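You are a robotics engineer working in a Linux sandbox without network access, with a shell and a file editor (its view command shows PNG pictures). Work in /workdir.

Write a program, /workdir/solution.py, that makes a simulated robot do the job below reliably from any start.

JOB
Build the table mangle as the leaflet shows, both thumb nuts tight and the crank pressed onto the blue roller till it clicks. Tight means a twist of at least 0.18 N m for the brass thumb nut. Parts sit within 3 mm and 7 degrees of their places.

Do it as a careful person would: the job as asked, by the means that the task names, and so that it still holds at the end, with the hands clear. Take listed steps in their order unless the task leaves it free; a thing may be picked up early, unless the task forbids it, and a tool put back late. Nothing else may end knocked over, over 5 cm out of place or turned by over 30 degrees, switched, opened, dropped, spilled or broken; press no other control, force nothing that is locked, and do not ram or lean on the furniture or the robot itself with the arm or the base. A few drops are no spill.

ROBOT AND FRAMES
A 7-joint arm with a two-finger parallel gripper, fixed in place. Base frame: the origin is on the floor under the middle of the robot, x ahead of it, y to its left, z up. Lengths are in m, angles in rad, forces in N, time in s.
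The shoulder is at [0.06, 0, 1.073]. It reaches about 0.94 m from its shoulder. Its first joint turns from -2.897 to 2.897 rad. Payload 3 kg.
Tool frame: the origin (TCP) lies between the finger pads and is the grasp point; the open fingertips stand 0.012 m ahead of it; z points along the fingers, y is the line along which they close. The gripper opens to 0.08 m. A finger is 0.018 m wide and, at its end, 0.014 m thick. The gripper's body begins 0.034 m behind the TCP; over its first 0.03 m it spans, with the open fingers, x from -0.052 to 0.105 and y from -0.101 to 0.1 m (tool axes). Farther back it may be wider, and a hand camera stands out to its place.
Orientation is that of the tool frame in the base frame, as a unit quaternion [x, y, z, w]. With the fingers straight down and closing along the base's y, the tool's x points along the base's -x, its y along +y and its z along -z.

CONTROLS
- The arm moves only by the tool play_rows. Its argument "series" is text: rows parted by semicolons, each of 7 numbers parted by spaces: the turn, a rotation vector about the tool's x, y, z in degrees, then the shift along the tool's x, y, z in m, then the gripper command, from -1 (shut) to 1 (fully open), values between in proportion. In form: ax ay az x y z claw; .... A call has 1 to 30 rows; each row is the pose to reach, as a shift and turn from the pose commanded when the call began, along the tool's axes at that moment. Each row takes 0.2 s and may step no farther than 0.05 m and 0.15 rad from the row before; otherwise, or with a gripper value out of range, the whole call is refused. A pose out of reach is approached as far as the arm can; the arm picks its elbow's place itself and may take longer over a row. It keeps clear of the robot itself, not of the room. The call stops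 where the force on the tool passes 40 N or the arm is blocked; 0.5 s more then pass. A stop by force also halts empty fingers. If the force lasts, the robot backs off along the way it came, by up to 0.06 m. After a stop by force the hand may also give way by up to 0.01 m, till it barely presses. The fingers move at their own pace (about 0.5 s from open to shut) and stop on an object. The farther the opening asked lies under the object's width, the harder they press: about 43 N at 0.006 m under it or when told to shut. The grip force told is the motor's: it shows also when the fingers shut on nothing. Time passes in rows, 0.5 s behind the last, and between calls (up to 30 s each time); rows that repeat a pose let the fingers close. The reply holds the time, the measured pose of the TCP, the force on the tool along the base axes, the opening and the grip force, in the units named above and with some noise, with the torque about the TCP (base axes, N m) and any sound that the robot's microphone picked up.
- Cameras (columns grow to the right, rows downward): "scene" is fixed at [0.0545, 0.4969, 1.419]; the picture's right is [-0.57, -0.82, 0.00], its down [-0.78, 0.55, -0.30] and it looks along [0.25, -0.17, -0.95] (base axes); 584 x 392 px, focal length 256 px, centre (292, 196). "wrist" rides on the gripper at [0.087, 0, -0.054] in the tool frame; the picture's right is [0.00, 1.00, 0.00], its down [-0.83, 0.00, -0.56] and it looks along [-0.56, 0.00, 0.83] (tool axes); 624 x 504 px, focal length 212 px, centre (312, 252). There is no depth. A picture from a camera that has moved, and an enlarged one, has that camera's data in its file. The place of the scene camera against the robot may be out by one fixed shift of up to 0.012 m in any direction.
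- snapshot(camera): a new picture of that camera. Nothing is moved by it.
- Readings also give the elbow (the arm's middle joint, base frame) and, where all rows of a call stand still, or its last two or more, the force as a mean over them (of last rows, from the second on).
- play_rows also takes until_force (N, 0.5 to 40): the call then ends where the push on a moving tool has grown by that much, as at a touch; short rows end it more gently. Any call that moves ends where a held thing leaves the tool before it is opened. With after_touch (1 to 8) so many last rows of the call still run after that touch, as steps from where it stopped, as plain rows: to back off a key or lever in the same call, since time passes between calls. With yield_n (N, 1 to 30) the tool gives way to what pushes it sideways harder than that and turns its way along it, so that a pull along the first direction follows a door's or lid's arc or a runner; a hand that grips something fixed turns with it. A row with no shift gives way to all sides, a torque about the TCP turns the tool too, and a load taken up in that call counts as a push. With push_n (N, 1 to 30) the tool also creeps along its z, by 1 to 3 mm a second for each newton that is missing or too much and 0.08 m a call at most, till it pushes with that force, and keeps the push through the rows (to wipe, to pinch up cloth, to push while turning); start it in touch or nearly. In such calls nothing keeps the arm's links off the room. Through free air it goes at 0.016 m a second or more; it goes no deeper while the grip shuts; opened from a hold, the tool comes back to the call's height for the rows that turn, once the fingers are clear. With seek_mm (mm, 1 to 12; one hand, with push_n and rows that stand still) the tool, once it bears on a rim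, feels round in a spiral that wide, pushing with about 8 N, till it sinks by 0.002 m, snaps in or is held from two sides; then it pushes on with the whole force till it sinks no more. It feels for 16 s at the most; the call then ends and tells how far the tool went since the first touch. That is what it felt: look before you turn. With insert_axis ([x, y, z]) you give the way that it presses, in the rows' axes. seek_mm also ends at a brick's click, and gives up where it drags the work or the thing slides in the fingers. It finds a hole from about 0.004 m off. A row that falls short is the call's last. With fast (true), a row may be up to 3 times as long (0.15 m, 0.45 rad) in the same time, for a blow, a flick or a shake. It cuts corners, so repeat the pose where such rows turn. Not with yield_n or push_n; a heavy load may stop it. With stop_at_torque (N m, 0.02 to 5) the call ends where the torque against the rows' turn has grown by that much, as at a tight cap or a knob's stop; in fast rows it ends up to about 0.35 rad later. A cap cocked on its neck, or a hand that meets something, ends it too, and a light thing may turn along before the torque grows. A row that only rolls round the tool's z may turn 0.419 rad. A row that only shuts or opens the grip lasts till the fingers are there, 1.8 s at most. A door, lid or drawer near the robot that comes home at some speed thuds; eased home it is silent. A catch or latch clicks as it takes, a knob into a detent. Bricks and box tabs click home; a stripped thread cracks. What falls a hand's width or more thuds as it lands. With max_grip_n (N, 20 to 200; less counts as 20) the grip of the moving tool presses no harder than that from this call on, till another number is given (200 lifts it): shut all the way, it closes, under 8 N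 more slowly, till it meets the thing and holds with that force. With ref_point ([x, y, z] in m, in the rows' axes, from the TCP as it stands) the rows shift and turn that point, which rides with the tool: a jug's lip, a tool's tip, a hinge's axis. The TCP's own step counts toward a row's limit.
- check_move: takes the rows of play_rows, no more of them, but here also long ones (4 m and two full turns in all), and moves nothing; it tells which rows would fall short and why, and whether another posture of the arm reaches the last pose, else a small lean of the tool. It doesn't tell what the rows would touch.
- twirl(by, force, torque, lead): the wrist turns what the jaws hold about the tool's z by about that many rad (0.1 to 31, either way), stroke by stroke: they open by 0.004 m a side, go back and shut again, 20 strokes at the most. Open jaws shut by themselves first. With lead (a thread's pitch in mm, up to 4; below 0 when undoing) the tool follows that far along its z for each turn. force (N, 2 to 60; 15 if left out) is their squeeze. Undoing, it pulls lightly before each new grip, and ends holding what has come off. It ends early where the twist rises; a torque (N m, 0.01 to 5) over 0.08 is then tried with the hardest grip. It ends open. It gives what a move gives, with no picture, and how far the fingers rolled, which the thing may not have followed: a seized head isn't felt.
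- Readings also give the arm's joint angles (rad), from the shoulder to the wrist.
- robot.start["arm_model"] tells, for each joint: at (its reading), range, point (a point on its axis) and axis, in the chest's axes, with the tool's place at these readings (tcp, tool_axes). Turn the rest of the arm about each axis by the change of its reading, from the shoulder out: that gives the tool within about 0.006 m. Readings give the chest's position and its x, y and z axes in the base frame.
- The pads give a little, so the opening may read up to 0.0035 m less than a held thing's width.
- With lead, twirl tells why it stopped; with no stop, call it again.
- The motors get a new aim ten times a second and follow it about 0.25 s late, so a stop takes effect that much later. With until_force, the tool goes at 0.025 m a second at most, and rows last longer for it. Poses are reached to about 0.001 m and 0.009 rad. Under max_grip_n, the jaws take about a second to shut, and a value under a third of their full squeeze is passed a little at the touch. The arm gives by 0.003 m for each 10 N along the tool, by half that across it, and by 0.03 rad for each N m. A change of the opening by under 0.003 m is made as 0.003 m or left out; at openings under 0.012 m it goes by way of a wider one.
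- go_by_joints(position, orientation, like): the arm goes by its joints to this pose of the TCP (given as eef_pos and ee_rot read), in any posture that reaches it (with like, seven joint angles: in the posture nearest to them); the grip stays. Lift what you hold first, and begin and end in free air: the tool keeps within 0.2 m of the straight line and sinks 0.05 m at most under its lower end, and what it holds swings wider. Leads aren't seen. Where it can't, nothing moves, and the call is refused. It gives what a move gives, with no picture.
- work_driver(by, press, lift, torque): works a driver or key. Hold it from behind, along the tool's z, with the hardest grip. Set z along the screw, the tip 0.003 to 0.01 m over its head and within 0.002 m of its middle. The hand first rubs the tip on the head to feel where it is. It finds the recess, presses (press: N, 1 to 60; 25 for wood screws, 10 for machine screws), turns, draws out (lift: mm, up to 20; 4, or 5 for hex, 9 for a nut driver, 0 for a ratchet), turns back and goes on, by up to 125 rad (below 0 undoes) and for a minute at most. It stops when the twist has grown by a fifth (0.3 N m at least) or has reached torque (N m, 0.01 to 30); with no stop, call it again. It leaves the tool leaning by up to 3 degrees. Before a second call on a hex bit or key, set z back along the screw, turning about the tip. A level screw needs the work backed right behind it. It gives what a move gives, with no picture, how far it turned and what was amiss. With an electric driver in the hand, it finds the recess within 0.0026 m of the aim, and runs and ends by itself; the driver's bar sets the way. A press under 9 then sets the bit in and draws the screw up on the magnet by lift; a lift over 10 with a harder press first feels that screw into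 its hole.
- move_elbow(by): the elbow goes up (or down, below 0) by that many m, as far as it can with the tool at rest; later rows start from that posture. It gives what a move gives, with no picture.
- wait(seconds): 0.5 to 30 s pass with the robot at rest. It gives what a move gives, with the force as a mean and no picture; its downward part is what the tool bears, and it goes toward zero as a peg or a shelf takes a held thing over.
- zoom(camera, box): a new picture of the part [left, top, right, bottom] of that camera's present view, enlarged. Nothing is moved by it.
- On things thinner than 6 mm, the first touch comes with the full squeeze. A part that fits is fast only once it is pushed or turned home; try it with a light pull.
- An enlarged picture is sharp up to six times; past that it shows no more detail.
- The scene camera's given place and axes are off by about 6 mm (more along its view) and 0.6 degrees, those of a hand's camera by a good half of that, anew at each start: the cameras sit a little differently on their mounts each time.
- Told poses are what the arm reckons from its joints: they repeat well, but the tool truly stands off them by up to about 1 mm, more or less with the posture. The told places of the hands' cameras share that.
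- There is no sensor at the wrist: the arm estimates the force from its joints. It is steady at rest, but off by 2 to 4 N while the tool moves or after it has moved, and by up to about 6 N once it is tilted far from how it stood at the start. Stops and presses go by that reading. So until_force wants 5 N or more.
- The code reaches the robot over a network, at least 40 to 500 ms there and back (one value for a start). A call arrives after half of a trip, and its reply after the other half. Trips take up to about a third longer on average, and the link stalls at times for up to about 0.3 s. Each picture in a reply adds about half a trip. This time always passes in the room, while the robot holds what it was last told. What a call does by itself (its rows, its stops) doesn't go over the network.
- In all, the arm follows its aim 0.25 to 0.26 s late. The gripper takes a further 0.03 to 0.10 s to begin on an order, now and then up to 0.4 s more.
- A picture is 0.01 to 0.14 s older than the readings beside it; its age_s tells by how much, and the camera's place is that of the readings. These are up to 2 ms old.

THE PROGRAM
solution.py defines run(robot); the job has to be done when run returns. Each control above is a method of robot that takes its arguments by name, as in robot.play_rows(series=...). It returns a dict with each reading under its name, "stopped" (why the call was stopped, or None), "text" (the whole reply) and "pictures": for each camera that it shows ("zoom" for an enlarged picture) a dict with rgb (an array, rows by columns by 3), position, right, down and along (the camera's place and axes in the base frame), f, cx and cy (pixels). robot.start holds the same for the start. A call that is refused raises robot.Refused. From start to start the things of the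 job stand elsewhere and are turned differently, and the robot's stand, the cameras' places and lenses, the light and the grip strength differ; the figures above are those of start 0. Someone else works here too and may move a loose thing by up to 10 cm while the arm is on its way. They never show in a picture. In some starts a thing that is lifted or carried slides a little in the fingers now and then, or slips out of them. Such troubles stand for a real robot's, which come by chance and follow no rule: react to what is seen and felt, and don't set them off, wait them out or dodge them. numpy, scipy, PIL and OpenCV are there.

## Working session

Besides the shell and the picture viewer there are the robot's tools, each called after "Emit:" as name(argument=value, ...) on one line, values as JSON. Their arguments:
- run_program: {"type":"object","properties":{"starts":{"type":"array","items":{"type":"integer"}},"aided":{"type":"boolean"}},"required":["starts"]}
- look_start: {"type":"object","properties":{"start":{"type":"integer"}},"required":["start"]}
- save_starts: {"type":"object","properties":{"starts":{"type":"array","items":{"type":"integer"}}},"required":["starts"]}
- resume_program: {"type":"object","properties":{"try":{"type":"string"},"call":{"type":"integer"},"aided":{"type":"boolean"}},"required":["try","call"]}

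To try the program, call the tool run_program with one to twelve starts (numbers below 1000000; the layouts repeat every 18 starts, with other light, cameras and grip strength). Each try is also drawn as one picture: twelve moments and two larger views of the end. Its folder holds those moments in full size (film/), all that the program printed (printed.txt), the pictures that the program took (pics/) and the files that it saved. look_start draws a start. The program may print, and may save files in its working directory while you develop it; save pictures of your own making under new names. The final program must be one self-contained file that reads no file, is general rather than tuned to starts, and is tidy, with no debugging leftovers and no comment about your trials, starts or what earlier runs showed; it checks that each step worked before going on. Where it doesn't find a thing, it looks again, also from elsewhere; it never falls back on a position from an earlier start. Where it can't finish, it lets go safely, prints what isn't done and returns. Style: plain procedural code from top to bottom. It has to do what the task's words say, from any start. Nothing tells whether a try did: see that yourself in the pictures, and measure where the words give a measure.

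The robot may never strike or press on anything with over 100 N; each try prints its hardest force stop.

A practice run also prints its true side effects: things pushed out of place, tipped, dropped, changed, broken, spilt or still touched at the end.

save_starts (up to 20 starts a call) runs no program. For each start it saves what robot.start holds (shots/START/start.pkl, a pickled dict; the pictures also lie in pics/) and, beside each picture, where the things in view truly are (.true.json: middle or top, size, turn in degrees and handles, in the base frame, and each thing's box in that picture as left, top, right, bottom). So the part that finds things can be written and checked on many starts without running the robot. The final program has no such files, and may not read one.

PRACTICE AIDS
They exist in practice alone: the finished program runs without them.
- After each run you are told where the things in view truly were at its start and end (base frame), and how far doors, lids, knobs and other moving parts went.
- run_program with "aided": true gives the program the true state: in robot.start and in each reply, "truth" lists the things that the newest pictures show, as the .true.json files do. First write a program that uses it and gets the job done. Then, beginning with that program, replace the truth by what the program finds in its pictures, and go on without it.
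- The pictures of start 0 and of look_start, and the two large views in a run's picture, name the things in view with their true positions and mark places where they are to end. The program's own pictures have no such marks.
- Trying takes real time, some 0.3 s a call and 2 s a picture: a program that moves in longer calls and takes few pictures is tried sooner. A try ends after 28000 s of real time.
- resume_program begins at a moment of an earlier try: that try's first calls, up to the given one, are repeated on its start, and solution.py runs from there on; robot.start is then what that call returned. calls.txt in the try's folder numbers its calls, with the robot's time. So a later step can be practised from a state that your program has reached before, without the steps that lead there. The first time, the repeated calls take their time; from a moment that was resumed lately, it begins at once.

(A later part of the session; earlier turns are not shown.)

```bash
cd /workdir && cat src/55_room.py src/60_look.py src/70_grip.py
```

```text
# ---------------------------------------------------------------- room for the hand, and ways through it

AMPLE = 30


def clearance(shape, T, other, place):
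    """Millimetres between two shapes (a little less near corners), up to AMPLE; below zero they overlap."""
    least = AMPLE
    to_other = inv(place) @ T
    for moved, fixed, between in (shape, other, to_other), (other, shape, inv(to_other)):
        low, high = fixed["span"] + [[-AMPLE * MM], [AMPLE * MM]]
        corners = apply(between, moved["box"])
        if (corners.min(0) > high).any() or (corners.max(0) < low).any():
            return AMPLE
        points = apply(between, moved["skin"])
        points = points[((points > low) & (points < high)).all(1)]
        if len(points):
            least = min(least, -depth_in(fixed, points).max() / MM)
    return least


def ground():
    return [(BOARD, state.frame), (TABLE, state.frame)]


def standing(but=None):
    """All that stands on the board and the table, as (shape, pose)."""
    fixed = [(shape, state.frame) for shape in (FRAME, HOLDERS, LEAFLET)]
    return fixed + [(SHAPES[part.name], part.T) for part in state.built + state.loose if part is not but]


def least_room(shape, T, things):
    return min(clearance(shape, T, *thing) for thing in things)


def hand_room(tool, opening, but=None):
    """The hand's least clearance; the fingers may come close to the ground and to the part named."""
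    return min(least_room(PALM, tool, ground() + standing()),
               least_room(hand_shapes(round(opening))[1], tool, standing(but)))


def free_room(tool):
    """The least clearance of the hand and of what it holds."""
    things = ground() + standing()
    moving = [(PALM, tool), (hand_shapes(round(max(state.width, state.opening)))[1], tool)]
    if state.held:
        moving.append((SHAPES[state.held.name], tool @ state.held.T))
    return min(least_room(shape, T, things) for shape, T in moving)


def in_reach(*tools):
    return reach_margins(tools)[1].min() > 0.08


def arm_follows(path):
    return track(path, state.joints)[1] > min(0.04, joint_margin(state.joints) - 0.02)


def raise_elbow():
    """The elbow drifts aside as the arm goes to and fro; this brings it up again."""
    upright, margin = elbow_up(state.tool)
    sunk = np.diff(arm_chain([state.joints, upright[0]])[2][:, 3, 2])[0]
    if sunk > 0.012 and margin[0] > 0.1 and abs(state.joints[4]) < 1.5:
        note(state.robot.move_elbow(by=float(sunk)))
        log('elbow %.3f' % sunk, state.joints, g6(state.tool, state.aim))  # dev


def glide(goal):
    """Goes straight to a pose, well above everything."""
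    for path in crossings(state.aim, goal):
        if arm_follows(path):
            return follow(path)
    raise Trouble("the arm cannot get to a pose")


def way_to(goal):
    """The lowest way to a pose that keeps clear of everything: up, across and down."""
    wanted = min(18, free_room(state.aim) - 1.5, free_room(goal) - 1.5)
    lowest = max(state.aim[2, 3], goal[2, 3])
    for z in lowest, *np.arange(lowest + 0.03, max(lowest + 0.04, state.frame[2, 3] + 0.36), 0.03):
        start, end = at_height(state.aim, z), at_height(goal, z)
        for across in crossings(start, end) if in_reach(end) else ():
            path = line(state.aim, start, 40) + across + line(end, goal, 30)
            if arm_follows(path):
                if all(free_room(T) >= wanted for A, B in zip([state.aim] + path, path) for T in line(A, B, 20, 8)):
                    return path
                break
    raise Trouble("no clear way was found")


def travel(goal):
    if free_room(state.aim) > 15:
        raise_elbow()
    follow(way_to(goal))

# ---------------------------------------------------------------- looking

def pointing_down(yaw, tilt=0):
    """Fingers down, the camera's side toward the heading yaw; a tilt above zero lifts the camera's side."""
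    return turn(Z, yaw) @ turn(X, 180) @ turn(Y, tilt)


def extent(name, T):
    return apply(T, SHAPES[name]["box"])


def in_sight(points, tool, but=None):
    """The share of the points that nothing hides from the hand's camera."""
    eye = (tool @ CAMERA)[:3, 3]
    hidden = np.zeros(len(points), bool)
    for shape, T in standing(but):
        if shape is not HOLDERS:
            hidden |= hidden_by(shape, apply(inv(T), points), apply(inv(T), eye))
    return 1 - hidden.mean()


def look_at(spot, radius, but=None, unlike=None):
    """Two pictures of a spot's surroundings, from two places a little apart."""
    points = spot + box((-radius, radius), (-radius, radius), (-8, 12)) * MM
    targets = spot + box((-8, 8), (-8, 8), (6,)) * MM
    options = []
    for height in np.array([0, 45, 110]) + max(140, 1.6 * radius):
        for slant in 22, 40:
            for yaw in range(0, 360, 30):
                eye = pose(spot) @ turn(Z, yaw) @ shift(height * np.tan(np.radians(slant)), 0, height)
                pair = [eye @ shift(y=side * 0.28 * height) @ pointing_down(0) @ pose(-CAMERA[:3, 3]) for side in (1, -1)]
                options.append((height + 3 * slant, yaw, pair))
    joints, margins = elbow_up([pair for _, _, pair in options])
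    costs = [cost + 25 * abs(q[6] - state.joints[6]) for (cost, _, _), q in zip(options, joints[::2])]
    for k in np.argsort(costs):
        _, yaw, pair = options[k]
        if (margins[2 * k:2 * k + 2].min() > 0.08 and (unlike is None or np.cos(np.radians(yaw - unlike)) < 0.3)
                and all(free_room(tool) > 20 and in_sight(targets, tool, but) == 1 for tool in pair)):
            views = []
            for tool in sorted(pair, key=lambda tool: distance(tool, state.aim)[0]):
                travel(tool)
                views.append(photo(points, 0))
            return views
    raise Trouble("there is no clear view of a part")


def find_frame():
    """Looks round from above till the frame shows, then measures it and the camera's mount from three sides."""
    start = heading(state.tool[:3, 3] - state.shoulder)
    for azimuth in sorted((0, 45, -45, 90, -90), key=lambda a: abs(a - 0.5 * start)):
        above = pose(state.shoulder) @ turn(Z, azimuth) @ shift(460, 0, 50) @ pointing_down(180, 10)
        glide(above)
        view = photo(apply(above, box((-900, 900), (-900, 900), (100,)) * MM))
        guesses = [T for _, T in search(ROUGH_FRAME, frame_guesses(view), view, 4, 50, 6)]
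        if not guesses:
            continue
        rough, share, _ = best_fit(FRAME, guesses, [view], trust(30, (0.3, 0.3, 8)), (14, 12, 10, 8, 6, 6))
        log('overview', azimuth, share)  # dev
        if share > 0.6 and measure_frame(pose(rough[:3, 3]) @ turn(Z, heading(rough[:, 0]))):
            return
    raise Trouble("the mangle's frame was not found")


def measure_frame(rough):
    facing = heading(state.shoulder - rough[:3, 3])
    front = heading(-rough[:, 1])
    front += 180 * (np.cos(np.radians(front - facing)) < 0)
    frame_views, pad_views = [], []
    for side in 0, -70, 70:
        tool = pose(rough[:3, 3]) @ turn(Z, front) @ shift(15, 0, 290) @ pointing_down(side)
        if not in_reach(tool):
            return False
        glide(tool)
        frame_views.append(photo(apply(rough, FRAME["corners"]), 8 if side else 22))
        if side:
            set_opening(70 if side < 0 else 30)
            pad_views.append(photo(apply(state.tool, hand_shapes(round(state.width))[0]["corners"]), 8))
            state.opening = FULL_OPENING
        else:
            guesses = [raised(rough, z) @ shift(y=-9) @ turn(Z, half + yaw) @ shift(y=9)
                       for z in range(-36, 37, 9) for half in (0, 180) for yaw in range(-6, 7, 2)]
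            guesses = [T for _, T in search(ROUGH_FRAME, guesses, frame_views[0], 2, 30, 4)]
            rough, share, _ = best_fit(FRAME, guesses, frame_views, trust(20, (1, 1, 5)), (6, 4, 3, 2, 1.5))
            if share < 0.6:
                return False
    state.frame = rough
    shares = calibrate(frame_views, pad_views)
    log('calibrated', np.round(shares, 2), 'chi %.0f' % (state.misses ** 2).sum(), g6(state.mount, np.eye(4)))  # dev
    return min(shares) > 0.5


def survey_views():
    """Three overlapping pictures of the whole board from above."""
    views = []
    for x in sorted((-270, 30, 320), key=lambda x: x * np.sign(30 - in_frame(state.tool[:3, 3])[0]) or x):
        tools = [state.frame @ shift(x * inward, y, 360) @ pointing_down(-90, tilt) @ pose(-CAMERA[:3, 3])
                 for inward, y, tilt in ((1, -160, 20), (1, -170, 10), (0.85, -190, 0), (0.7, -220, 0))]
        travel(next((tool for tool in tools if in_reach(tool)), tools[-1]))
        views.append(photo(apply(state.frame, box((x - 225, x + 225), (-335, 110), (0,)) * MM), 0))
    return views

# ---------------------------------------------------------------- taking hold of parts and putting them down

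def around(count):
    return [turn(Z, 180 * k / count)[:3, 0] for k in range(count)]


def grip_spots(name):
    """Where a part can be gripped: (point, line of closing, width, tilts of the tool, cost), in its own frame."""
    slight, wide = (0, 8, 16, -8, -16, 26), (0, 10, -10, 15, -15, 25, -25, 35, 46)
    if name in ("gutter", "plain roller", "blue roller", "top bar"):
        z, width = {"gutter": (18, 55.4), "top bar": (22.5, 13.8)}.get(name, (0, 38))
        return [((x, 0, z), Y, width, slight, abs(x) / 5) for x in (0, 12, -12, 22, -22, 31, -31)]
    if name.endswith("bearing"):
        peg = [((0, 0, 27.5), X, 9, (0, 10, -10, 15, -15), 0)] if name == "black bearing" else []
        return peg + [((0, y, 7), X, 23, wide, abs(y)) for y in (0, 3, -3)] + [((0, 0, 7), Y, 27.8, wide, 30)]
    if name == "spring":
        return [((0, 0, z), axis, 17.6, wide, cost) for z, cost in ((18, 0), (12, 10)) for axis in around(8)]
    if name == "thumb nut":
        return [((0, 0, 10.5), turn(Z, 15)[:3, :3] @ axis, 25, wide, 0) for axis in around(6)]
    if name == "crank":
        return [((x, 0, 0), Y, 22, (16, 22, 28, -16, -22, -28), 5 - x) for x in (1, 3, 5)]
    return [((0, 0, 53), Y, 43.8, slight, 0)]


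def squared_up(held, point, axis):
    """How a part lies in the hand once the jaws have closed on it along an axis through a point."""
    across = held[:3, :3] @ axis
    spot = apply(held, np.array(point) * MM)
    straight = Rotation.align_vectors([Y * np.sign(across[1])], [across])[0].as_matrix()
    return pose(spot * [1, 0, 1], straight) @ pose(-spot) @ held


def grips(part):
    """Ways to take a part as it lies, the plainest first."""
    found = []
    for point, axis, width, tilts, cost in grip_spots(part.name):
        across = part.T[:3, :3] @ axis
        if abs(across[2]) > 0.55:
            continue
        for side in 90, -90:
            for tilt in tilts:
                tool = pose(apply(part.T, np.array(point) * MM)) @ pointing_down(heading(across) + side, tilt)
                tips = apply(tool, hand_shapes(round(width + 6))[0]["corners"])
                tool = pose([0, 0, max(0, (ground_at(tips) - tips[:, 2]).max() + 1.5 * MM)]) @ tool
                found.append(SimpleNamespace(tool=tool, point=point, axis=axis, width=width,
                                             held=squared_up(inv(tool) @ part.T, point, axis),
                                             cost=cost + abs(tilt) / 4 + 20 * abs(across[2])))
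    joints, margins = elbow_up([(grip.tool, raised(grip.tool, HOVER)) for grip in found])
    for grip, q in zip(found, joints[::2]):
        grip.cost += abs(q[6] - 0.8)
    return sorted((grip for grip, margin in zip(found, margins.reshape(-1, 2)) if margin.min() > 0.08),
                  key=lambda grip: grip.cost)


HOVER = 38


def pick_room(part, grip):
    """Sets how far the jaws open for a grip, and gives the hand's clearance on the way down to it."""
    room, grip.opening = max((min(min(hand_room(raised(grip.tool, up), grip.width + 2 * play, part)
                                      for up in (0, 12)), play), grip.width + 2 * play) for play in (7, 4))
    return room


def best_of(options, room_for, enough):
    """The option with the least cost, where each millimetre of room short of enough costs dearly."""
    best, least = None, np.inf
    for option in options:
        if option.cost >= least:
            break
        room = room_for(option)
        cost = option.cost + 6 * max(0, enough - room)
        if room > 1.5 and cost < least:
            best, least = option, cost
    return best


def seat_for(held, width, step):
    """The step's place, among its like turns, that leaves the hand most room, and that room."""
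    best = None, -1
    tools = [[state.frame @ pose(step.way * back * MM) @ seat @ inv(held) for back in (0, -step.depth / 2, -step.depth)]
             for seat in step.seats]
    joints, margins = elbow_up(tools)
    for seat, path, q, margin in zip(step.seats, tools, joints[::3], margins.reshape(-1, 3)):
        if margin.min() > 0.08 and tilt_of(-path[0][:3, 2]) < step.lean:
            room = min(hand_room(tool, width + 6) for tool in path)
            room = min(room, 12) - 0.1 * abs(q[6] - 0.8)
            best = max(best, (seat, room), key=lambda option: option[1])
    return best


def plan_grip(part, step):
    """A grip in which the part can be put in its place."""
    def room_for(grip):
        room = pick_room(part, grip)
        return min(room + 4, seat_for(grip.held, grip.width, step)[1]) if room > 1.5 else room

    return best_of(grips(part), room_for, 9)


def check_again(part):
    """A last look from just above; sets the part's pose right, or tells that it is no longer there."""
    view = photo(extent(part.name, part.T), 5)
    T, share, _ = fit(SHAPES[part.name], part.T, [view], trust((1.5, 1.5, 0.7), (0.5, 0.5, 2)), screens=standing(part))
    log('hover fit %.2f' % share, g6(T, part.T)); show(view, part.name, T)  # dev
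    if share < 0.45 or distance(T, part.T)[0] > 4:
        raise Trouble("the %s is no longer where it was" % part.name)
    moved, part.T = T @ inv(part.T), T
    return moved


def look_in_hand(doubt):
    """Measures how the part lies between the fingers. It is taken to lie as believed, within the doubt,
    unless the picture clearly shows that it has slid or swung."""
    held = state.held
    if state.width < held.width - 4:
        raise Trouble("the %s has slipped out of the fingers" % held.name)
    view = photo(extent(held.name, state.tool @ held.T), 6)
    shape, screens = SHAPES[held.name], standing()
    kept = fit(shape, view.tool @ held.T, [view], doubt, (2, 1.5, 1, 0.7, 0.5), screens)
    guesses = [view.tool @ shift(x, 0, z) @ turn(Y, a) @ held.T for x in (-3, 0, 3) for z in (0, 3) for a in (-8, 0, 8)]
    slid = best_fit(shape, guesses, [view], trust((2, 0.2, 2), (0.6, 2, 0.6), view.tool), (3, 2, 1.5, 1, 0.7, 0.5), screens)
    T, share, _ = slid if slid[1] > kept[1] + 0.14 else kept
    log('in hand %.2f/%.2f w %.1f' % (kept[1], slid[1], state.width), g6(inv(view.tool) @ kept[0], held.T), g6(inv(view.tool) @ slid[0], held.T)); show(view, held.name, T)  # dev
    if share < 0.35:
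        raise Trouble("the %s does not lie in the hand as it should" % held.name)
    held.T = inv(view.tool) @ T


def pick(part, grip):
    state.opening = grip.opening
    travel(raised(grip.tool, HOVER))
    tool = check_again(part) @ grip.tool
    move(raised(tool, HOVER - 8), step=15)
    if feel(tool, -Z, 8, HOVER) > 1.5:
        move(raised(state.aim, HOVER), step=15)
        raise Trouble("the fingers met something beside the %s" % part.name)
    set_opening(0)
    log('gripped w %.1f of %.1f F' % (state.width, grip.width), state.force.round(1), g6(state.tool, tool))  # dev
    if not -4 < state.width - grip.width < 2.5:
        set_opening(grip.opening)
        move(raised(state.aim, HOVER), step=15)
        raise Trouble("the jaws did not close on the %s" % part.name)
    state.loose.remove(part)
    state.held = SimpleNamespace(name=part.name, width=grip.width,
                                 T=squared_up(inv(state.tool) @ part.T, grip.point, grip.axis))
    look_in_hand(trust((1, 1, 0.2), (0.2, 0.2, 1)))
    move(raised(state.aim, HOVER), step=8)


def let_go(play=3):
    """Opens the jaws a little; gives the part as it was left."""
    part = Part(state.held.name, state.tool @ state.held.T)
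    set_opening(state.held.width + 2 * play)
    state.held = None
    return part
```

```bash
cd /workdir && cat src/80_build.py dev/devlib.py dev/t_aided.py dev/t_x.py dev/off.py dev/build.sh dev/resume.sh dev/sh.py dev/o_sur.py
```

```text
# ---------------------------------------------------------------- the leaflet's steps

def step_for(name, place, turns, depth, early=0.0, way=-Z, lean=40):
    """A step: the part's place in the frame, its like turns there, how far before it the way in begins,
    and how far before it the part is let go."""
    seats = [pose(-way * early * MM) @ place @ T for T in turns]
    return SimpleNamespace(name=name, place=place, seats=seats, depth=depth, early=early, way=way, lean=lean)


TWO_WAYS = [np.eye(4), turn(Z, 180)]
ANY_WAY = [turn(Z, yaw) for yaw in range(0, 360, 15)]
ENDS = -1, 1
STEPS = [
    step_for("gutter", shift(z=12), TWO_WAYS, 130),
    *[step_for("brass bearing", shift(s * UPRIGHT_X, 0, 30), TWO_WAYS, 42, 67) for s in ENDS],
    step_for("plain roller", shift(z=51), TWO_WAYS, 100),
    step_for("blue roller", shift(z=89), TWO_WAYS[:1], 62),
    *[step_for("black bearing", shift(s * UPRIGHT_X, 0, 96), TWO_WAYS, 43) for s in ENDS],
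    *[step_for("spring", shift(s * UPRIGHT_X, 0, 110), ANY_WAY, 29) for s in ENDS],
    step_for("top bar", shift(z=POST_TOP), TWO_WAYS, 30),
    *[step_for("thumb nut", shift(s * UPRIGHT_X, -s * STUD_Y, 142), ANY_WAY, 15, 6, lean=2) for s in ENDS],
    step_for("crank", shift(124.5, 0, 89), [turn(X, 0), turn(X, 180)], 21, way=-X),
]


def frame_from_here(points):
    """The frame's pose as the hand's camera sees it round the points, free of the arm's own errors."""
    view = photo(apply(state.frame, points * MM), 6)
    screens = [(SHAPES[part.name], part.T) for part in state.built]
    if state.held:
        screens.append((SHAPES[state.held.name], view.tool @ state.held.T))
    centre = pose(points.mean(0) * MM)
    T, share, _ = fit(FRAME, state.frame, [view], trust(0.7, 0.1), (2.5, 2, 1.5, 1, 0.7, 0.7), screens)
    log('frame here %.2f' % share, g6(inv(state.frame) @ T @ centre, centre)); show(view, FRAME, T)  # dev
    return T if share > 0.4 else state.frame


def line_up(step):
    """Brings the held part to its way in and measures it against the frame; gives the tool's pose at the seat."""
    seat, room = seat_for(state.held.T, state.held.width, step)
    log('seat room %.1f' % room)  # dev
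    if room < 1:
        raise Trouble("the hand has no room to put the %s in as it holds it" % step.name)
    travel(state.frame @ pose(-step.way * (step.depth + 5) * MM) @ seat @ inv(state.held.T))
    look_in_hand(trust(0.05, 0.1))
    x = step.place[0, 3] / MM
    frame = frame_from_here(box((x - 15, x + 15) if x else (-110, 110), (-30, 30), (90, 160) if x else (10, 160)))
    return frame @ seat @ inv(state.held.T)


def work_in(seated, step, force, enough):
    """Feels the held part along its way to the seat, trying a little to each side where it catches.
    Tells whether it came within so many millimetres."""
    way = state.frame[:3, :3] @ step.way
    u, v = (state.frame[:3, :3] @ axis for axis in (Y, np.cross(step.way, Y)))
    beyond = 0 if step.early else 1.5
    for a, b in (0, 0), (1, 0), (-1, 0), (0, 1), (0, -1):
        goal = pose((a * u + b * v + beyond * way) * MM) @ seated
        left = feel(goal, way, force, max(12, step.depth / 5)) - beyond
        if left < enough:
            return True
        move(pose(-way * 9 * MM) @ state.aim, step=10)
    move(pose(-way * (step.depth - left) * MM) @ state.aim, step=10)
    return False


def lower_in(step):
    """Lets the held part down into its place and leaves it there."""
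    if not work_in(line_up(step), step, 14, 2):
        raise Trouble("the %s did not go in" % step.name)
    part = let_go()
    move(raised(state.aim, step.depth), step=15)
    state.built.append(Part(step.name, raised(part.T, -step.early)))


def seek_in(seated, step, force):
    """Feels the held part onto its peg, searching round where it meets the tip; gives the millimetres left."""
    way = state.frame[:3, :3] @ step.way
    if feel(seated, way, 8) > 1.5 or force > 10:
        play([state.aim] * 2, push_n=force, seek_mm=3, insert_axis=(way @ state.aim[:3, :3]).tolist())
        log('seek', state.reply['stopped'], state.reply['text'].split('chest axes')[-1][50:], state.force, g6(inv(state.frame) @ state.tool, inv(state.frame) @ seated))  # dev
    return (seated - state.tool)[:3, 3] @ way / MM


def screw_on(step):
    """Sets the held nut on its stud and turns it till it is tight."""
    if seek_in(line_up(step), step, 8) > 4:
        move(raised(state.aim, step.depth), step=10)
        raise Trouble("the thumb nut did not go onto its stud")
    state.built.append(Part(step.name, state.tool @ state.held.T))
    state.held = None
    for _ in range(6):
        reply = note(state.robot.twirl(by=31, torque=0.3, lead=1))
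        state.aim, state.opening = state.tool, state.width
        log('twirl', reply['stopped'], reply.get('fingers rolled'), in_frame(state.tool[:3, 3]))  # dev
        if reply["stopped"]:
            break

# ---- dev helpers
import json, os
np.set_printoptions(precision=2, suppress=True, linewidth=190)
TRUTH = []; SHOWN = []
NAME = {'mangle gutter':'gutter','drive roller':'blue roller','coil spring':'spring','mangle top bar':'top bar','brass thumb nut':'thumb nut','black roller crank':'crank'}
def g6(A, B): d = gap(A, B); return np.r_[d[:3] / MM, np.degrees(d[3:])]
def log(*a):
    with open('log.txt', 'a') as f: print('[%d]' % getattr(state, 'calls', 0), *a, file=f)
def show(view, shape, T):
    im = view.rgb[:, :, ::-1].copy()
    for p in edge_points(SHAPES[shape] if isinstance(shape, str) else shape, T, view, view.screens)[1]:
        cv2.circle(im, tuple(int(round(x * 8)) for x in p - .5), 7, (0, 255, 0), -1, cv2.LINE_AA, 3)
    cv2.imwrite('s%03d.jpg' % state.calls, im)
def keep_view(v, name, **extra):
    cv2.imwrite(name + '.png', v.rgb[:, :, ::-1])
    json.dump(dict(position=v.told[:3,3].tolist(), right=v.told[:3,0].tolist(), down=v.told[:3,1].tolist(), along=v.told[:3,2].tolist(), f=v.f, cx=v.centre[0], cy=v.centre[1], width=state.width, **extra), open(name + '.json', 'w'))
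def checkpoint():
    import pickle
    d = {k: getattr(state, k) for k in ('mount','frame','aim','opening','focal','arm','shoulder','grey','calls') if hasattr(state, k)}
    d.update(built=[(p.name, p.T) for p in state.built], loose=[(p.name, p.T) for p in state.loose], held=state.held, truth=TRUTH)
    pickle.dump(d, open('cp%03d.pkl' % state.calls, 'wb')); log('CHECKPOINT')
class Spy:
    def __init__(s, r): s.r = r; s.start = r.start; s.Refused = r.Refused; state.calls = 0; s.eat(r.start)
    def eat(s, rep):
        for t in rep.get('truth') or []:
            n = NAME.get(t['name'], t['name'])
            TRUTH[:] = [u for u in TRUTH if not (u['n'] == n and (n not in SMALL or np.linalg.norm(np.subtract(u['centre'], t['centre'])) < .01))] + [dict(t, n=n, call=state.calls)]
        return rep
    def __getattr__(s, n):
        def f(**k):
            state.calls += 1; q0 = getattr(state, 'joints', None); rep = s.eat(getattr(s.r, n)(**k))
            if n == 'play_rows' and not rep['stopped']:
                with open('paths.txt', 'a') as g: print(json.dumps([q0.tolist(), state.aim.tolist(), k['series'], rep['joint angles']]), file=g)
            with open('replies.txt', 'a') as g: print(state.calls, n, {a: b for a, b in k.items() if a != 'series'}, rep['text'].replace('\n', ' | ') if n != 'zoom' else '', file=g)
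            return rep
        return f
def true_pose(t):
    n = t['n']; R = turn(Z, t['yaw'] + (90 if 'roller' in n else 0))
    return pose(np.array(t['centre']) - R[:3, :3] @ middle_of(n), R[:3, :3])
def begin(robot):
    state.robot = robot; note(robot.start); state.aim = state.tool; state.opening = FULL_OPENING; state.mount = np.eye(4)
    state.built, state.loose, state.held = [], [], None
    if 'arm_model' in robot.start and 'wrist' in robot.start.get('pictures', {}):
        state.focal = robot.start['pictures']['wrist']['f']
        state.arm = {k: np.array(v) for k, v in robot.start['arm_model'].items()}; state.arm['chest'] = np.array(robot.start['chest position']); state.shoulder = state.arm['chest'] + state.arm['point'][0]
def resume(robot):
    import pickle, base64
    d = pickle.loads(base64.b64decode(CP)); begin(robot)
    TRUTH[:] = d.pop('truth', TRUTH)
    for k, v in d.items(): setattr(state, k, [Part(*p) for p in v] if k in ('built', 'loose') else v)
def report():
    for t in TRUTH:
        if t['n'] in SHAPES and t['call'] >= state.calls - 1: log(t['n'], in_frame(t['centre']).round(1), t['tilt'], round((t['yaw'] - heading(state.frame[:, 0]) + 180) % 360 - 180))
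CP = None
def fetch(step):
    checkpoint(); log('=====', step.name)
    part = [p for p in state.loose if p.name == step.name][0]
    spot = apply(part.T, middle_of(part.name))
    views = look_at(spot, 24 if step.name in SMALL else 125, part)
    T, e, c = recognise(step.name, usual_turns(step.name), spot, 10, views, standing(part))
    log('seen %.2f %.2f' % (e, c), g6(T, part.T)); show(views[1], part.name, T); part.T = T
    grip = plan_grip(part, step)
    log('grip', grip.point, 'tilt %.0f' % tilt_of(-grip.tool[:3, 2]), grip.opening)
    pick(part, grip)
def run(robot):
    robot = Spy(robot); state.debug = 0
    if CP: resume(robot)
    else:
        begin(robot); find_frame()
        V = survey_views(); state.grey = board_colour(V[1])
        for i, v in enumerate(V): keep_view(v, 'wide%d' % i)
        json.dump(TRUTH, open('truth.json', 'w')); np.save('cal.npy', [state.mount, state.frame])
        state.loose = [Part(t['n'], true_pose(t)) for t in TRUTH if t['n'] in SHAPES]
    try:
        for step in STEPS[len(state.built):10]:
            fetch(step)
            lower_in(step)
        checkpoint()
    except Trouble as e: log('TROUBLE', e); print(e)
    travel(state.frame @ shift(0, -90, 220) @ pointing_down(-90)); v = photo(apply(state.frame, FRAME['corners'])); keep_view(v, 'end')
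    report()
def run(robot):
    robot = Spy(robot); state.debug = 0
    begin(robot); find_frame()
    V = survey_views()
    for i, v in enumerate(V): keep_view(v, 'wide%d' % i)
    json.dump(TRUTH, open('truth.json', 'w')); np.save('cal.npy', [state.mount, state.frame])
import sys,json,glob,os,time,pickle
for f in sorted(glob.glob('/workdir/src/[0-8]*.py')): exec(compile(open(f).read(),f,'exec'))
np.set_printoptions(precision=2,suppress=True,linewidth=190)
_s=pickle.load(open('/workdir/shots/0/start.pkl','rb'))
state.arm={k:np.array(v) for k,v in _s['arm_model'].items()}; state.arm['chest']=np.array(_s['chest position']); state.shoulder=state.arm['chest']+state.arm['point'][0]
state.mount=np.eye(4); state.focal=212
def load(n,width=None):
    d=json.load(open(n+'.json')); d['rgb']=cv2.imread(n+'.png')[:,:,::-1].copy()
    state.width=width if width is not None else d.get('width',80); v=as_view(d); v.meta=d; v.name='/'.join(n.split('/')[-2:]); return v
def true_frame(d):
    f=[t for t in json.load(open(d+'/truth.json')) if 'frame' in t['name']][0]
    return pose([*f['centre'][:2],.729])@turn(Z,f['yaw'])@shift(0,9,0)
def use(d):
    state.mount,state.frame=np.load(f'/workdir/dev/cal/{os.path.basename(d)}.npy')
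def overlay(v,items,screens=()):
    im=v.rgb[:,:,::-1].copy()
    for shape,T in items:
        Q,px,n=edge_points(shape,T,v,[*v.screens,*screens])
        for p in px: cv2.circle(im,tuple(int(round(x*8)) for x in p-.5),7,(0,255,0),-1,cv2.LINE_AA,3)
    cv2.putText(im,getattr(v,'name',''),(4,16),0,.55,(0,255,255),1); return im
def sheet(ims,cols,sc=1,out='/workdir/dev/t.png'):
    ims=[cv2.resize(i,None,fx=sc,fy=sc,interpolation=cv2.INTER_AREA) for i in ims]
    h=max(i.shape[0] for i in ims); w=max(i.shape[1] for i in ims)
    ims=[np.pad(i,((0,h-i.shape[0]),(0,w-i.shape[1]),(0,0))) for i in ims]
    while len(ims)%cols: ims.append(ims[0]*0)
    cv2.imwrite(out,np.vstack([np.hstack(ims[i:i+cols]) for i in range(0,len(ims),cols)]))
def g6(A,B): d=gap(A,B); return np.r_[d[:3]/MM,np.degrees(d[3:])]
NAME={'mangle gutter':'gutter','drive roller':'blue roller','coil spring':'spring','mangle top bar':'top bar','brass thumb nut':'thumb nut','black roller crank':'crank'}
def truths(d):
    out=[]
    for t in json.load(open(d+'/truth.json')):
        n=NAME.get(t['name'],t['name'])
        if n in SHAPES: out.append((n,np.array(t['centre']),t))
    return out
def mosaic(d,i):
    a,b=load(f'{d}/survey{i}0'),load(f'{d}/survey{i}1'); f=a.f*.75
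    def span(v): return (np.array([[0,0],[624,504]])-v.centre)/v.f
    lo=np.minimum(span(a)[0],span(b)[0]); hi=np.maximum(span(a)[1],span(b)[1]); lo[0]=max(span(a)[0,0],span(b)[0,0]); hi[0]=min(span(a)[1,0],span(b)[1,0])
    size=((hi-lo)*f).astype(int); g=np.stack(np.meshgrid(np.arange(size[0]),np.arange(size[1])),-1)+.5; flat=g/f+lo
    im=sample(a.rgb,flat*a.f+a.centre); pb=flat*b.f+b.centre; m=inside(b,pb,0)&~inside(a,flat*a.f+a.centre,0); im[m]=sample(b.rgb,pb)[m]
    state.width=80; v=as_view(dict(a.meta,rgb=im,f=f,cx=-lo[0]*f,cy=-lo[1]*f)); v.name=f'{d[-2:]}/{i}'; return v
def log(*a): print(*a)
def restore(f):
    d=pickle.load(open(f,'rb')); d.pop('truth',None)
    for k,v in d.items(): setattr(state,k,[Part(*p) for p in v] if k in('built','loose') else v)
    state.width=state.held.width if state.held else state.opening; state.tool=state.aim
def paths(f):
    for l in open(f):
        q0,aim,ser,q1=json.loads(l); aim=np.array(aim)
        rows=[np.array(r.split(),float) for r in ser.split(';')]
        yield np.array(q0),[aim@pose(r[3:6],Rotation.from_rotvec(np.radians(r[:3])).as_matrix()) for r in rows],np.array(q1)
#!/bin/sh
cd /workdir; cat src/[0-8]*.py dev/devlib.py "$@" > solution.py; python -c "import solution"
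#!/bin/sh
# usage: resume.sh checkpoint.pkl extra.py
cd /workdir; cp="$1"; shift; cat src/[0-8]*.py dev/devlib.py "$@" > solution.py; echo "CP = '$(base64 -w0 $cp)'" >> solution.py; python -c "import solution"
import sys,glob,subprocess
# usage: sh.py rundir first last [cols scale]
d,a,b=sys.argv[1],int(sys.argv[2]),int(sys.argv[3])
fs=[f for f in sorted(glob.glob(d+'/s[0-9]*.jpg')) if a<=int(f.split('/')[-1][1:-4])<=b]
subprocess.run(['python','dev/tile.py','dev/t.png',*(sys.argv[4:6] or ['3','0.8']),'0',*fs])
exec(open('/workdir/dev/off.py').read())
state.debug=int(sys.argv[1]); ims=[]
for s in sys.argv[2:]:
    d=glob.glob('runs/*_start%s/wide0.json'%s)[-1][:-11]; state.mount,state.frame=np.load(d+'/cal.npy'); V=[load(d+'/wide%d'%i) for i in range(3)]; state.grey=board_colour(V[1]); t=time.time()
    if state.debug<0: parts=[Part(*p) for p in pickle.load(open(d+'/large.pkl','rb'))]
    else: parts=large_parts(V,LARGE,[]); pickle.dump([(p.name,p.T) for p in parts],open(d+'/large.pkl','wb'))
    un=small_spots(V,[(SHAPES[p.name],p.T) for p in parts]); TR=truths(d); msg=[]; used=set()
    for n,c,tt in TR:
        if n in LARGE:
            e=[np.linalg.norm(apply(p.T,middle_of(n))-c)/MM for p in parts if p.name==n]
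            if not e or e[0]>3: msg.append(f'{n} {np.round(e)}')
        else:
            e=[np.linalg.norm((c-u.place)[:2])/MM for u in un]; k=np.argmin(e); used.add(k); u=un[k]
            if min(e)>12 or u.area<120: msg.append(f'{n} T{tt["tilt"]} un{min(e):.0f} a{u.area:.0f}')
            with open('/tmp/spots.txt','a') as f: print(n.replace(' ','_'),s,'%.0f %.0f %.0f'%(min(e),u.length,u.area),*['%.2f'%u.tints[m] for m in ('thumb nut','black bearing','spring')],file=f)
    print(s,len(parts),'un',len(un),'%.0fs'%(time.time()-t),'; '.join(msg),'extra',[(*in_frame(u.place)[:2].round().astype(int).tolist(),int(u.area)) for k,u in enumerate(un) if k not in used],flush=True)
```

View /workdir/start0/pics/000_scene.png

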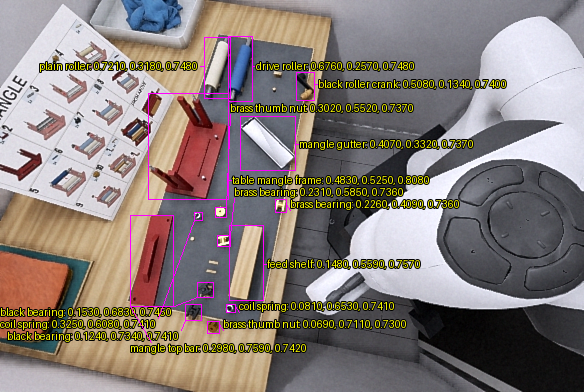

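```bash
cd /workdir && ls runs/026_start36 runs/025_start7 | head -70; cat runs/025_start7/log.txt | tail -30; cat dev/o_close.py; cat dev/lay.py; cat /tmp/spots.txt | sort | awk '{print $1,$4,$5,$6,$7,$8}' | awk '{n[$1]++; for(i=2;i<=6;i++){ if(!(($1,i) in lo)||$i<lo[$1,i])lo[$1,i]=$i; if($i>hi[$1,i])hi[$1,i]=$i}} END{for(k in n){printf "%s n=%d",k,n[k]; for(i=2;i<=6;i++)printf " [%s %s]",lo[k,i],hi[k,i]; print ""}}'
```

```text
runs/025_start7:
calls.txt
cp391.pkl
cp398.pkl
down.json
down.png
end.json
end.png
film
film.png
front.json
front.png
log.txt
off.json
off.png
over.json
over.png
paths.txt
pics
printed.txt
replies.txt
s389.jpg
s391.jpg
s393.jpg
solution.py

runs/026_start36:
cal.npy
calls.txt
film
film.png
large.pkl
log.txt
paths.txt
pics
printed.txt
replies.txt
solution.py
truth.json
wide0.json
wide0.png
wide1.json
wide1.png
wide2.json
wide2.png
[388] [ 0.11  0.44  0.17  2.45 -2.28  0.95 -0.28]
[389] in hand 0.97/0.97 w 14.5 [-0.02  0.03 -0.07 -0.09 -0.04  0.04] [-0.07  0.08 -0.23 -0.12 -0.21 -0.  ]
[390] front [ -67.3  -104.15   73.95] [-2.1 -2.1  1.1] [ 0.11  0.44  0.17  2.45 -2.28  0.95 -0.28] [('feed s', [-0.2, -100.4, 73.7], 0, 89.0)]
[391] frame here 0.66 [-0.61  0.82 -1.29 -0.05  0.    0.18]
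[391] CHECKPOINT
[392] [ 0.09  0.54  0.15  2.29 -2.29  0.9  -0.33] [-0.22 -0.11 -0.23  0.09  0.12 -0.04]
[393] in hand 0.96/0.96 w 14.5 [-0.08  0.02  0.   -0.04  0.05 -0.02] [-0.26  0.1  -0.07 -0.11 -0.08 -0.13]
[394] over [-67.61 -55.85  63.85] [-2.3 -2.   0.7] [ 0.09  0.54  0.15  2.29 -2.29  0.9  -0.33] [('feed s', [-1.0, -52.4, 62.6], 0, 89.0)]
[395]    at 20 [-0.33  0.64 -0.13 -0.09  0.03 -0.06] [-3.5 -2.7  2. ]
[396]    at 10 [-0.02  0.25  0.35 -0.09  0.03 -0.06] [-3.5 -1.   1.5]
[397]    at 0 [-0.12  0.05  1.63  0.03 -0.16 -0.04] [-5.4 -3.   6.8]
[397] feel 25.4 left 1.6 F [-5.4 -3.   6.8] None [-0.12  0.05  1.63  0.03 -0.16 -0.04]
[398] down [-67.82 -55.56  40.35] [-5.4 -3.   6.8] [ 0.1   0.61  0.15  2.26 -2.32  0.94 -0.29] [('feed s', [-1.0, -51.4, 39.6], 0, 89.0)]
[398] CHECKPOINT
[401] off [-84.61 -91.94  59.95] [-3.1 -1.2  0.7] [ 0.14  0.51  0.18  2.38 -2.26  0.97 -0.28] [('feed s', [-1.0, -52.4, 39.6], 0, 89.0)]
[404] [-0.06 -0.    0.06  2.39  0.01  0.75  0.02]
[404] gutter [ 0.1  0.6 19.6] 0 0
[404] plain roller [-0.8 -0.4 50.6] 90 90
[404] blue roller [ 9.2 -0.3 88.6] 90 -90
[404] brass bearing [-100.9   -0.1   36.6] 0 1
[404] black bearing [-99.9   0.9 107.6] 5 180
[404] spring [-98.9   1.9 121.6] 5 -101
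[404] brass bearing [100.2   0.3  36.6] 0 179
[404] black bearing [ 98.2  -0.8 107.6] 5 180
[404] spring [ 98.2  -2.8 121.6] 5 -34
[404] top bar [  0.2  -0.4 146.6] 0 180
[404] feed shelf [ -1.  -52.4  39.6] 0 180
[404] thumb nut [-101.2   19.9  149.6] 0 142
[404] thumb nut [ 99.5 -20.7 149.6] 0 -11
[404] crank [154.2   1.2  60.6] 90 90
exec(open('/workdir/dev/off.py').read())
state.debug=0; rng=np.random.default_rng(0); R={}; ims=[]
want=sys.argv[1].split(',')
for d in sorted(glob.glob('data/*')):
    use(d); state.grey=board_colour(mosaic(d,1))
    for f in sorted(glob.glob(d+'/close*.json')):
        v=load(f[:-5]); t=v.meta['truth']; n=NAME.get(t['name'],t['name'])
        if not any(w in n for w in want) or t['tilt'] not in (0,89) and not('roller' in n): continue
        c=np.array(t['centre']); spot=c+np.r_[rng.normal(0,.003,2),0]
        G=search(SHAPES[n],[resting(n,T,spot) for T in usual_turns(n)],v,1 if n in SMALL else 2,10,3)
        if not G: continue
        T,sh,H=best_fit(SHAPES[n],G,[v],trust((6,6,.3),(.1,.1,8)) if n!='crank' else trust((6,6,1),(3,3,8)),(3,2.5,2,1.5,1,.7,.5,.5),[(FRAME,state.frame)])
        e=(apply(T,middle_of(n))-c)/MM; R.setdefault(n,[]).append((sh,colour_share(n,v,T),np.linalg.norm(e[:2]),e[2]))
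        ims.append((n,sh,overlay(v,[(SHAPES[n],T)])))
for n,r in R.items():
    r=np.array(r); print('%-14s'%n,len(r),'share',np.percentile(r[:,0],[0,10,50,100]),'col',np.percentile(r[:,1],[0,10,50]),'exy',np.percentile(r[:,2],[50,90,100]),'ez',np.percentile(r[:,3],[0,50,100]))
out=[]
for n in R:
    L=sorted([x for x in ims if x[0]==n],key=lambda x:x[1]); out+=[L[0][2],L[1][2],L[len(L)//2][2]]
sheet(out,3,1)
import pickle, json, numpy as np
for s in range(18):
    T={}
    for cam in ['scene','wrist']:
        for t in json.load(open(f'shots/{s}/pics/000_{cam}.true.json'))['things']:
            T[(t['name'],tuple(t['centre']))]=t
    F=[t for t in T.values() if 'frame' in t['name']][0]
    a=np.radians(F['yaw']); R=np.array([[np.cos(a),np.sin(a)],[-np.sin(a),np.cos(a)]])
    print('==',s,F['centre'],F['yaw'],'robot at',np.round(R@(np.array([0.06,0])-F['centre'][:2]),3), len(T))
    o=[]
    for k in sorted(T):
        t=T[k]
        if t is F or 'board' in k[0]: continue
        q=R@(np.array(t['centre'][:2])-F['centre'][:2])
        n=''.join(w[:2] for w in t['name'].split()[-2:])
        y=(t['yaw']-F['yaw']+180)%360-180
        o.append(f"{n}({q[0]*1000:.0f},{q[1]*1000:.0f},{t['centre'][2]*1000-729:.0f};{y:.0f}"+(f" T{t['tilt']}" if t['tilt'] and not(t['tilt']==90 and 'ro' in n[2:]) else '')+")")
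    print('  ',' '.join(o))
black_bearing n=26 [26 41] [138 970] [0.00 0.77] [0.23 1.00] [0.23 1.00]
brass_bearing n=26 [26 53] [143 907] [0.56 1.00] [0.00 0.24] [0.00 0.61]
thumb_nut n=26 [19 58] [87 591] [0.61 1.00] [0.00 0.31] [0.00 0.72]
crank n=13 [29 122] [295 1393] [0.09 0.72] [0.28 0.90] [0.28 0.91]
spring n=26 [20 36] [132 597] [0.00 0.53] [0.10 0.64] [0.66 1.00]
```

```bash
cd /workdir && python dev/lay.py; cat runs/025_start7/solution.py | sed -n '/^CP = None/,$p' | cut -c1-220 | grep -v "^CP = '" | tail -60
```

```text
== 0 [0.483, 0.525, 0.808] -45.0 robot at [ 0.072 -0.67 ] 15
   blbe(-402,-106,12;76) blbe(-345,-122,16;-136) rocr(294,-259,11;-127 T87) brbe(-100,-264,7;89) brbe(-221,-136,7;-156) thnu(-424,-161,1;95 T42) thnu(-147,-109,8;39) cosp(-375,-194,12;69) cosp(-170,-53,12;0) drro(326,-53,19;-92) fesh(-261,-213,28;0) magu(83,-190,8;-127) toba(-296,35,13;6) plro(315,22,19;-88)
== 1 [0.518, 0.49, 0.808] -45.0 robot at [ 0.023 -0.67 ] 16
   blbe(-40,-205,12;65) blbe(-113,-95,12;126) rocr(-33,-275,6;-172 T89) brbe(-347,-76,7;-60) brbe(-269,-79,7;25) thnu(-332,-255,8;-114) cosp(-327,-188,12;119) cosp(-170,-52,12;0) drro(327,-52,19;-91) fesh(-196,-224,28;-143) magu(134,-219,8;91) male(-4,186,124;-1) toba(-265,22,13;0) plro(315,23,19;-88)
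== 2 [0.613, 0.03, 0.808] -90.0 robot at [ 0.03  -0.553] 16
   blbe(-319,-288,7;-94 T25) blbe(-393,-151,12;-103) rocr(123,-123,10;97 T89) brbe(26,-250,7;157) brbe(-267,-147,7;135) thnu(-274,-286,1;-171 T42) thnu(-397,-68,8;65) cosp(-212,-145,12;168) cosp(-170,-53,12;0) drro(326,-53,19;-92) fesh(-260,-213,28;0) magu(-57,-160,8;172) toba(-265,22,13;0) plro(315,22,19;-88)
== 3 [0.491, 0.515, 0.808] -44.0 robot at [ 0.048 -0.67 ] 16
   blbe(-196,-268,12;120) blbe(-102,-186,12;67) rocr(284,-122,10;-12 T89) brbe(-219,-94,7;41) brbe(-154,-134,7;-79) thnu(-352,-128,8;-135) thnu(-393,-79,8;-126) cosp(-208,-159,12;-141) cosp(-171,-52,12;0) drro(326,-56,19;-92) fesh(-318,-241,28;-159) magu(8,-209,8;55) toba(-266,23,13;0) plro(315,19,19;-88)
== 4 [0.342, 0.525, 0.808] -45.0 robot at [ 0.172 -0.571] 16
   blbe(-409,-170,12;154) blbe(-293,-255,12;158) rocr(260,-110,10;-169 T89) brbe(-147,-147,7;6) brbe(24,-270,7;-8) thnu(-346,-218,8;-19) thnu(-231,-177,8;-7) cosp(-207,-272,12;56) cosp(-170,-53,12;0) drro(326,-53,19;-92) fesh(-93,-249,28;9) magu(-1,-173,8;0) toba(-265,22,13;0) plro(315,22,19;-88)
== 5 [0.491, 0.517, 0.808] -45.0 robot at [ 0.061 -0.67 ] 16
   blbe(-315,-283,9;-137 T21) blbe(-218,-286,7;-61 T27) rocr(326,-200,10;-124 T89) brbe(-151,-252,7;71) brbe(-129,-170,7;-110) thnu(-228,-98,8;20) thnu(-264,-48,8;67) cosp(-408,-120,12;-165) cosp(-170,-53,12;0) drro(327,-55,19;-92) fesh(-342,-211,28;-7) magu(106,-209,8;61) toba(-265,23,13;0) plro(315,20,19;-89)
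== 6 [0.412, 0.596, 0.808] -45.0 robot at [ 0.173 -0.67 ] 16
   blbe(-136,-240,12;-19) blbe(-104,-159,12;-139) rocr(214,-166,10;-25 T89) brbe(-331,-72,7;-72) brbe(-104,-91,7;106) thnu(-341,-264,8;-116) thnu(-240,-286,1;-24 T42) cosp(-177,-231,12;167) cosp(-187,-59,12;-102) drro(327,-52,19;-91) fesh(-346,-201,28;-172) magu(-11,-208,8;83) toba(-265,22,13;0) plro(315,23,19;-88)
== 7 [0.663, -0.001, 0.808] -91.0 robot at [ 0.01  -0.603] 16
   blbe(-133,-138,12;157) blbe(-303,-95,12;-83) rocr(266,-181,10;88 T89) brbe(35,-246,7;-180) brbe(-312,-179,7;-58) thnu(-102,-250,8;34) thnu(-367,-55,8;178) cosp(-376,-224,12;-64) cosp(-170,-53,12;0) drro(326,-52,19;-92) fesh(-230,-171,28;-90) magu(0,-173,8;0) toba(-246,64,13;0) plro(315,22,19;-88)
== 8 [0.483, 0.455, 0.808] -45.0 robot at [ 0.023 -0.621] 16
   blbe(-228,-286,7;119 T27) blbe(-11,-221,12;-18) rocr(289,-271,6;-169 T89) brbe(-314,-270,7;-173) brbe(-146,-194,7;97) thnu(-382,-218,8;-83) thnu(-322,-49,8;111) cosp(-170,-54,12;0) cosp(-80,-121,12;159) drro(327,-54,19;-91) fesh(-260,-214,28;0) magu(122,-231,8;-10) toba(-308,76,12;150 T6) plro(315,21,19;-88)
== 9 [0.521, 0.412, 0.808] -44.0 robot at [-0.045 -0.617] 16
   blbe(-323,-165,12;1) blbe(-418,-28,10;135 T25) rocr(172,-98,10;179 T89) brbe(-231,-155,7;-19) brbe(10,-234,7;75) thnu(-409,-148,8;-2) thnu(-83,-110,8;133) cosp(-304,-48,12;142) cosp(-171,-51,12;0) drro(326,-55,19;-92) fesh(-323,-230,28;9) magu(-2,-173,8;0) toba(-265,25,13;0) plro(316,20,19;-89)
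== 10 [0.49, 0.52, 0.808] -46.0 robot at [ 0.075 -0.671] 16
   blbe(-322,-298,3;100 T90) blbe(-187,-92,12;77) rocr(137,-121,10;-77 T89) brbe(-353,-154,7;15) brbe(-229,-145,7;-23) thnu(-132,-234,8;-176) thnu(-89,-99,8;-30) cosp(-170,-53,12;0) cosp(-45,-113,12;55) drro(326,-52,19;-92) fesh(-259,-214,28;0) magu(164,-224,8;14) toba(-245,16,13;171) plro(315,22,19;-88)
== 11 [0.411, -0.459, 0.808] -135.0 robot at [-0.076 -0.573] 15
   blbe(-392,-178,12;0) blbe(-421,-19,9;-121 T22) rocr(378,-137,10;103 T89) brbe(-35,-286,3;-165 T23) brbe(-257,-151,7;171) thnu(-150,-117,8;-83) thnu(-303,-158,8;-53) cosp(-334,-288,-1;-179 T90) cosp(-171,-52,12;0) drro(326,-54,19;-92) fesh(-221,-216,28;-178) magu(150,-167,8;-153) toba(-265,23,13;0) plro(315,21,19;-89)
== 12 [0.518, 0.49, 0.808] -45.0 robot at [ 0.023 -0.67 ] 16
   blbe(-144,-288,8;-169 T20) blbe(-58,-190,12;38) rocr(348,-177,10;-101 T89) brbe(-330,-161,7;57) brbe(32,-240,7;-96) thnu(-424,-165,3;95 T90) thnu(-82,-257,8;-114) cosp(-349,-58,12;161) cosp(-170,-52,12;0) drro(327,-52,19;-92) fesh(-271,-257,28;0) magu(156,-208,8;-119) toba(-265,22,13;0) plro(315,23,19;-89)
== 13 [0.448, 0.561, 0.808] -45.0 robot at [ 0.122 -0.671] 16
   blbe(-214,-257,12;97) blbe(-120,-175,12;144) rocr(41,-249,10;3 T89) brbe(-306,-53,7;104) brbe(95,-95,7;-17) thnu(-384,-52,8;112) thnu(-105,-247,8;-144) cosp(-170,-54,12;0) cosp(-62,-95,12;141) drro(327,-54,19;-92) fesh(-337,-213,28;20) magu(68,-181,8;-173) toba(-265,22,13;0) plro(315,22,19;-88)
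== 14 [0.373, 0.483, 0.808] -44.0 robot at [ 0.11  -0.565] 16
   blbe(-353,-226,12;-50) blbe(-263,-188,12;-69) rocr(70,-102,10;-1 T89) brbe(-410,-183,7;-138) brbe(1,-233,7;122) thnu(-401,-64,8;25) thnu(-355,-50,8;0) cosp(-170,-51,12;0) drro(326,-56,19;-92) fesh(-135,-249,28;-10) magu(-1,-173,8;0) male(20,240,124;-5) toba(-264,24,13;0) plro(316,20,19;-88)
== 15 [0.483, 0.525, 0.808] -45.0 robot at [ 0.072 -0.67 ] 16
   blbe(-396,-132,12;-23) blbe(-158,-237,12;118) rocr(267,-132,10;176 T89) brbe(-98,-281,4;22 T22) brbe(8,-238,7;-160) thnu(-250,-219,8;32) thnu(-237,-148,8;76) cosp(-41,-272,12;32) cosp(-170,-53,12;0) drro(326,-53,19;-92) fesh(-385,-185,24;-179 T4) magu(-0,-173,8;0) toba(-265,22,13;0) plro(315,22,19;-89)
== 16 [0.518, 0.419, 0.808] -45.0 robot at [-0.028 -0.62 ] 15
   blbe(-280,-61,12;-133) blbe(-88,-172,12;102) rocr(267,-228,10;79 T89) brbe(-166,-284,3;-105 T27) brbe(-230,-122,7;5) thnu(-425,-163,3;82 T90) thnu(-78,-233,8;114) cosp(-139,-190,12;-152) cosp(-170,-52,12;0) drro(327,-52,19;-92) fesh(-284,-219,28;36) magu(-4,-110,8;0) toba(-265,22,13;0) plro(315,23,19;-89)
== 17 [0.472, -0.456, 0.808] -135.0 robot at [-0.031 -0.614] 16
   blbe(-36,-203,12;-171) blbe(-123,-247,12;-11) rocr(62,-140,10;63 T89) brbe(-94,-165,7;154) brbe(-267,-89,7;128) thnu(-321,-44,8;112) thnu(-405,-43,8;172) cosp(-170,-52,12;0) cosp(-397,-113,12;-77) drro(327,-55,19;-92) fesh(-309,-189,28;-178) magu(173,-201,8;-94) toba(-264,23,13;0) plro(315,20,19;-88)
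CP = None
def fetch(step):
    checkpoint(); log('=====', step.name)
    part = [p for p in state.loose if p.name == step.name][0]
    spot = apply(part.T, middle_of(part.name))
    views = look_at(spot, 24 if step.name in SMALL else 125, part)
    T, e, c = recognise(step.name, usual_turns(step.name), spot, 10, views, standing(part))
    log('seen %.2f %.2f' % (e, c), g6(T, part.T)); show(views[1], part.name, T); part.T = T
    grip = plan_grip(part, step)
    log('grip', grip.point, 'tilt %.0f' % tilt_of(-grip.tool[:3, 2]), grip.opening)
    pick(part, grip)
def peek(name, pts):
    v = photo(pts, 10); keep_view(v, name)
    log(name, in_frame(state.tool[:3, 3]), state.force, state.joints, [(t['n'][:6], in_frame(t['centre']).round(1).tolist(), t['tilt'], t['yaw']) for t in TRUTH if t['call'] == state.calls and t['n'] in ('feed shelf',)])
def run(robot):
    robot = Spy(robot); state.debug = 0; resume(robot)
    step = step_for('feed shelf', shift(0, -52, 12), TWO_WAYS, 20); part = state.held
    travel(state.frame @ shift(0, -100, 45) @ inv(state.held.T)); log(state.joints)
    look_in_hand(trust(.3, .5)); peek('front', apply(state.frame, box((-120, 120), (-130, 0), (0, 100)) * MM))
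    frame = frame_from_here(box((-110, 110), (-70, -20), (10, 60)))
    checkpoint()
    seated = frame @ step.place @ inv(state.held.T)
    move(raised(seated, 24), step=15); log(state.joints, g6(state.tool, raised(seated, 24)))
    look_in_hand(trust(.1, .2)); peek('over', extent(part.name, state.tool @ state.held.T))
    seated = frame @ step.place @ inv(state.held.T)
    left = feel(raised(seated, -1.5), -Z, 8); peek('down', extent(part.name, state.tool @ state.held.T))
    checkpoint()
    if left < 4:
        let_go(5); move(state.aim @ shift(z=-45), step=10); peek('off', extent(part.name, state.frame @ step.place))
        state.built.append(Part(step.name, state.frame @ step.place))
        travel(state.frame @ shift(0, -120, 230) @ pointing_down(-90)); v = photo(apply(state.frame, FRAME['corners'])); keep_view(v, 'end'); log(state.joints)
    report()
```

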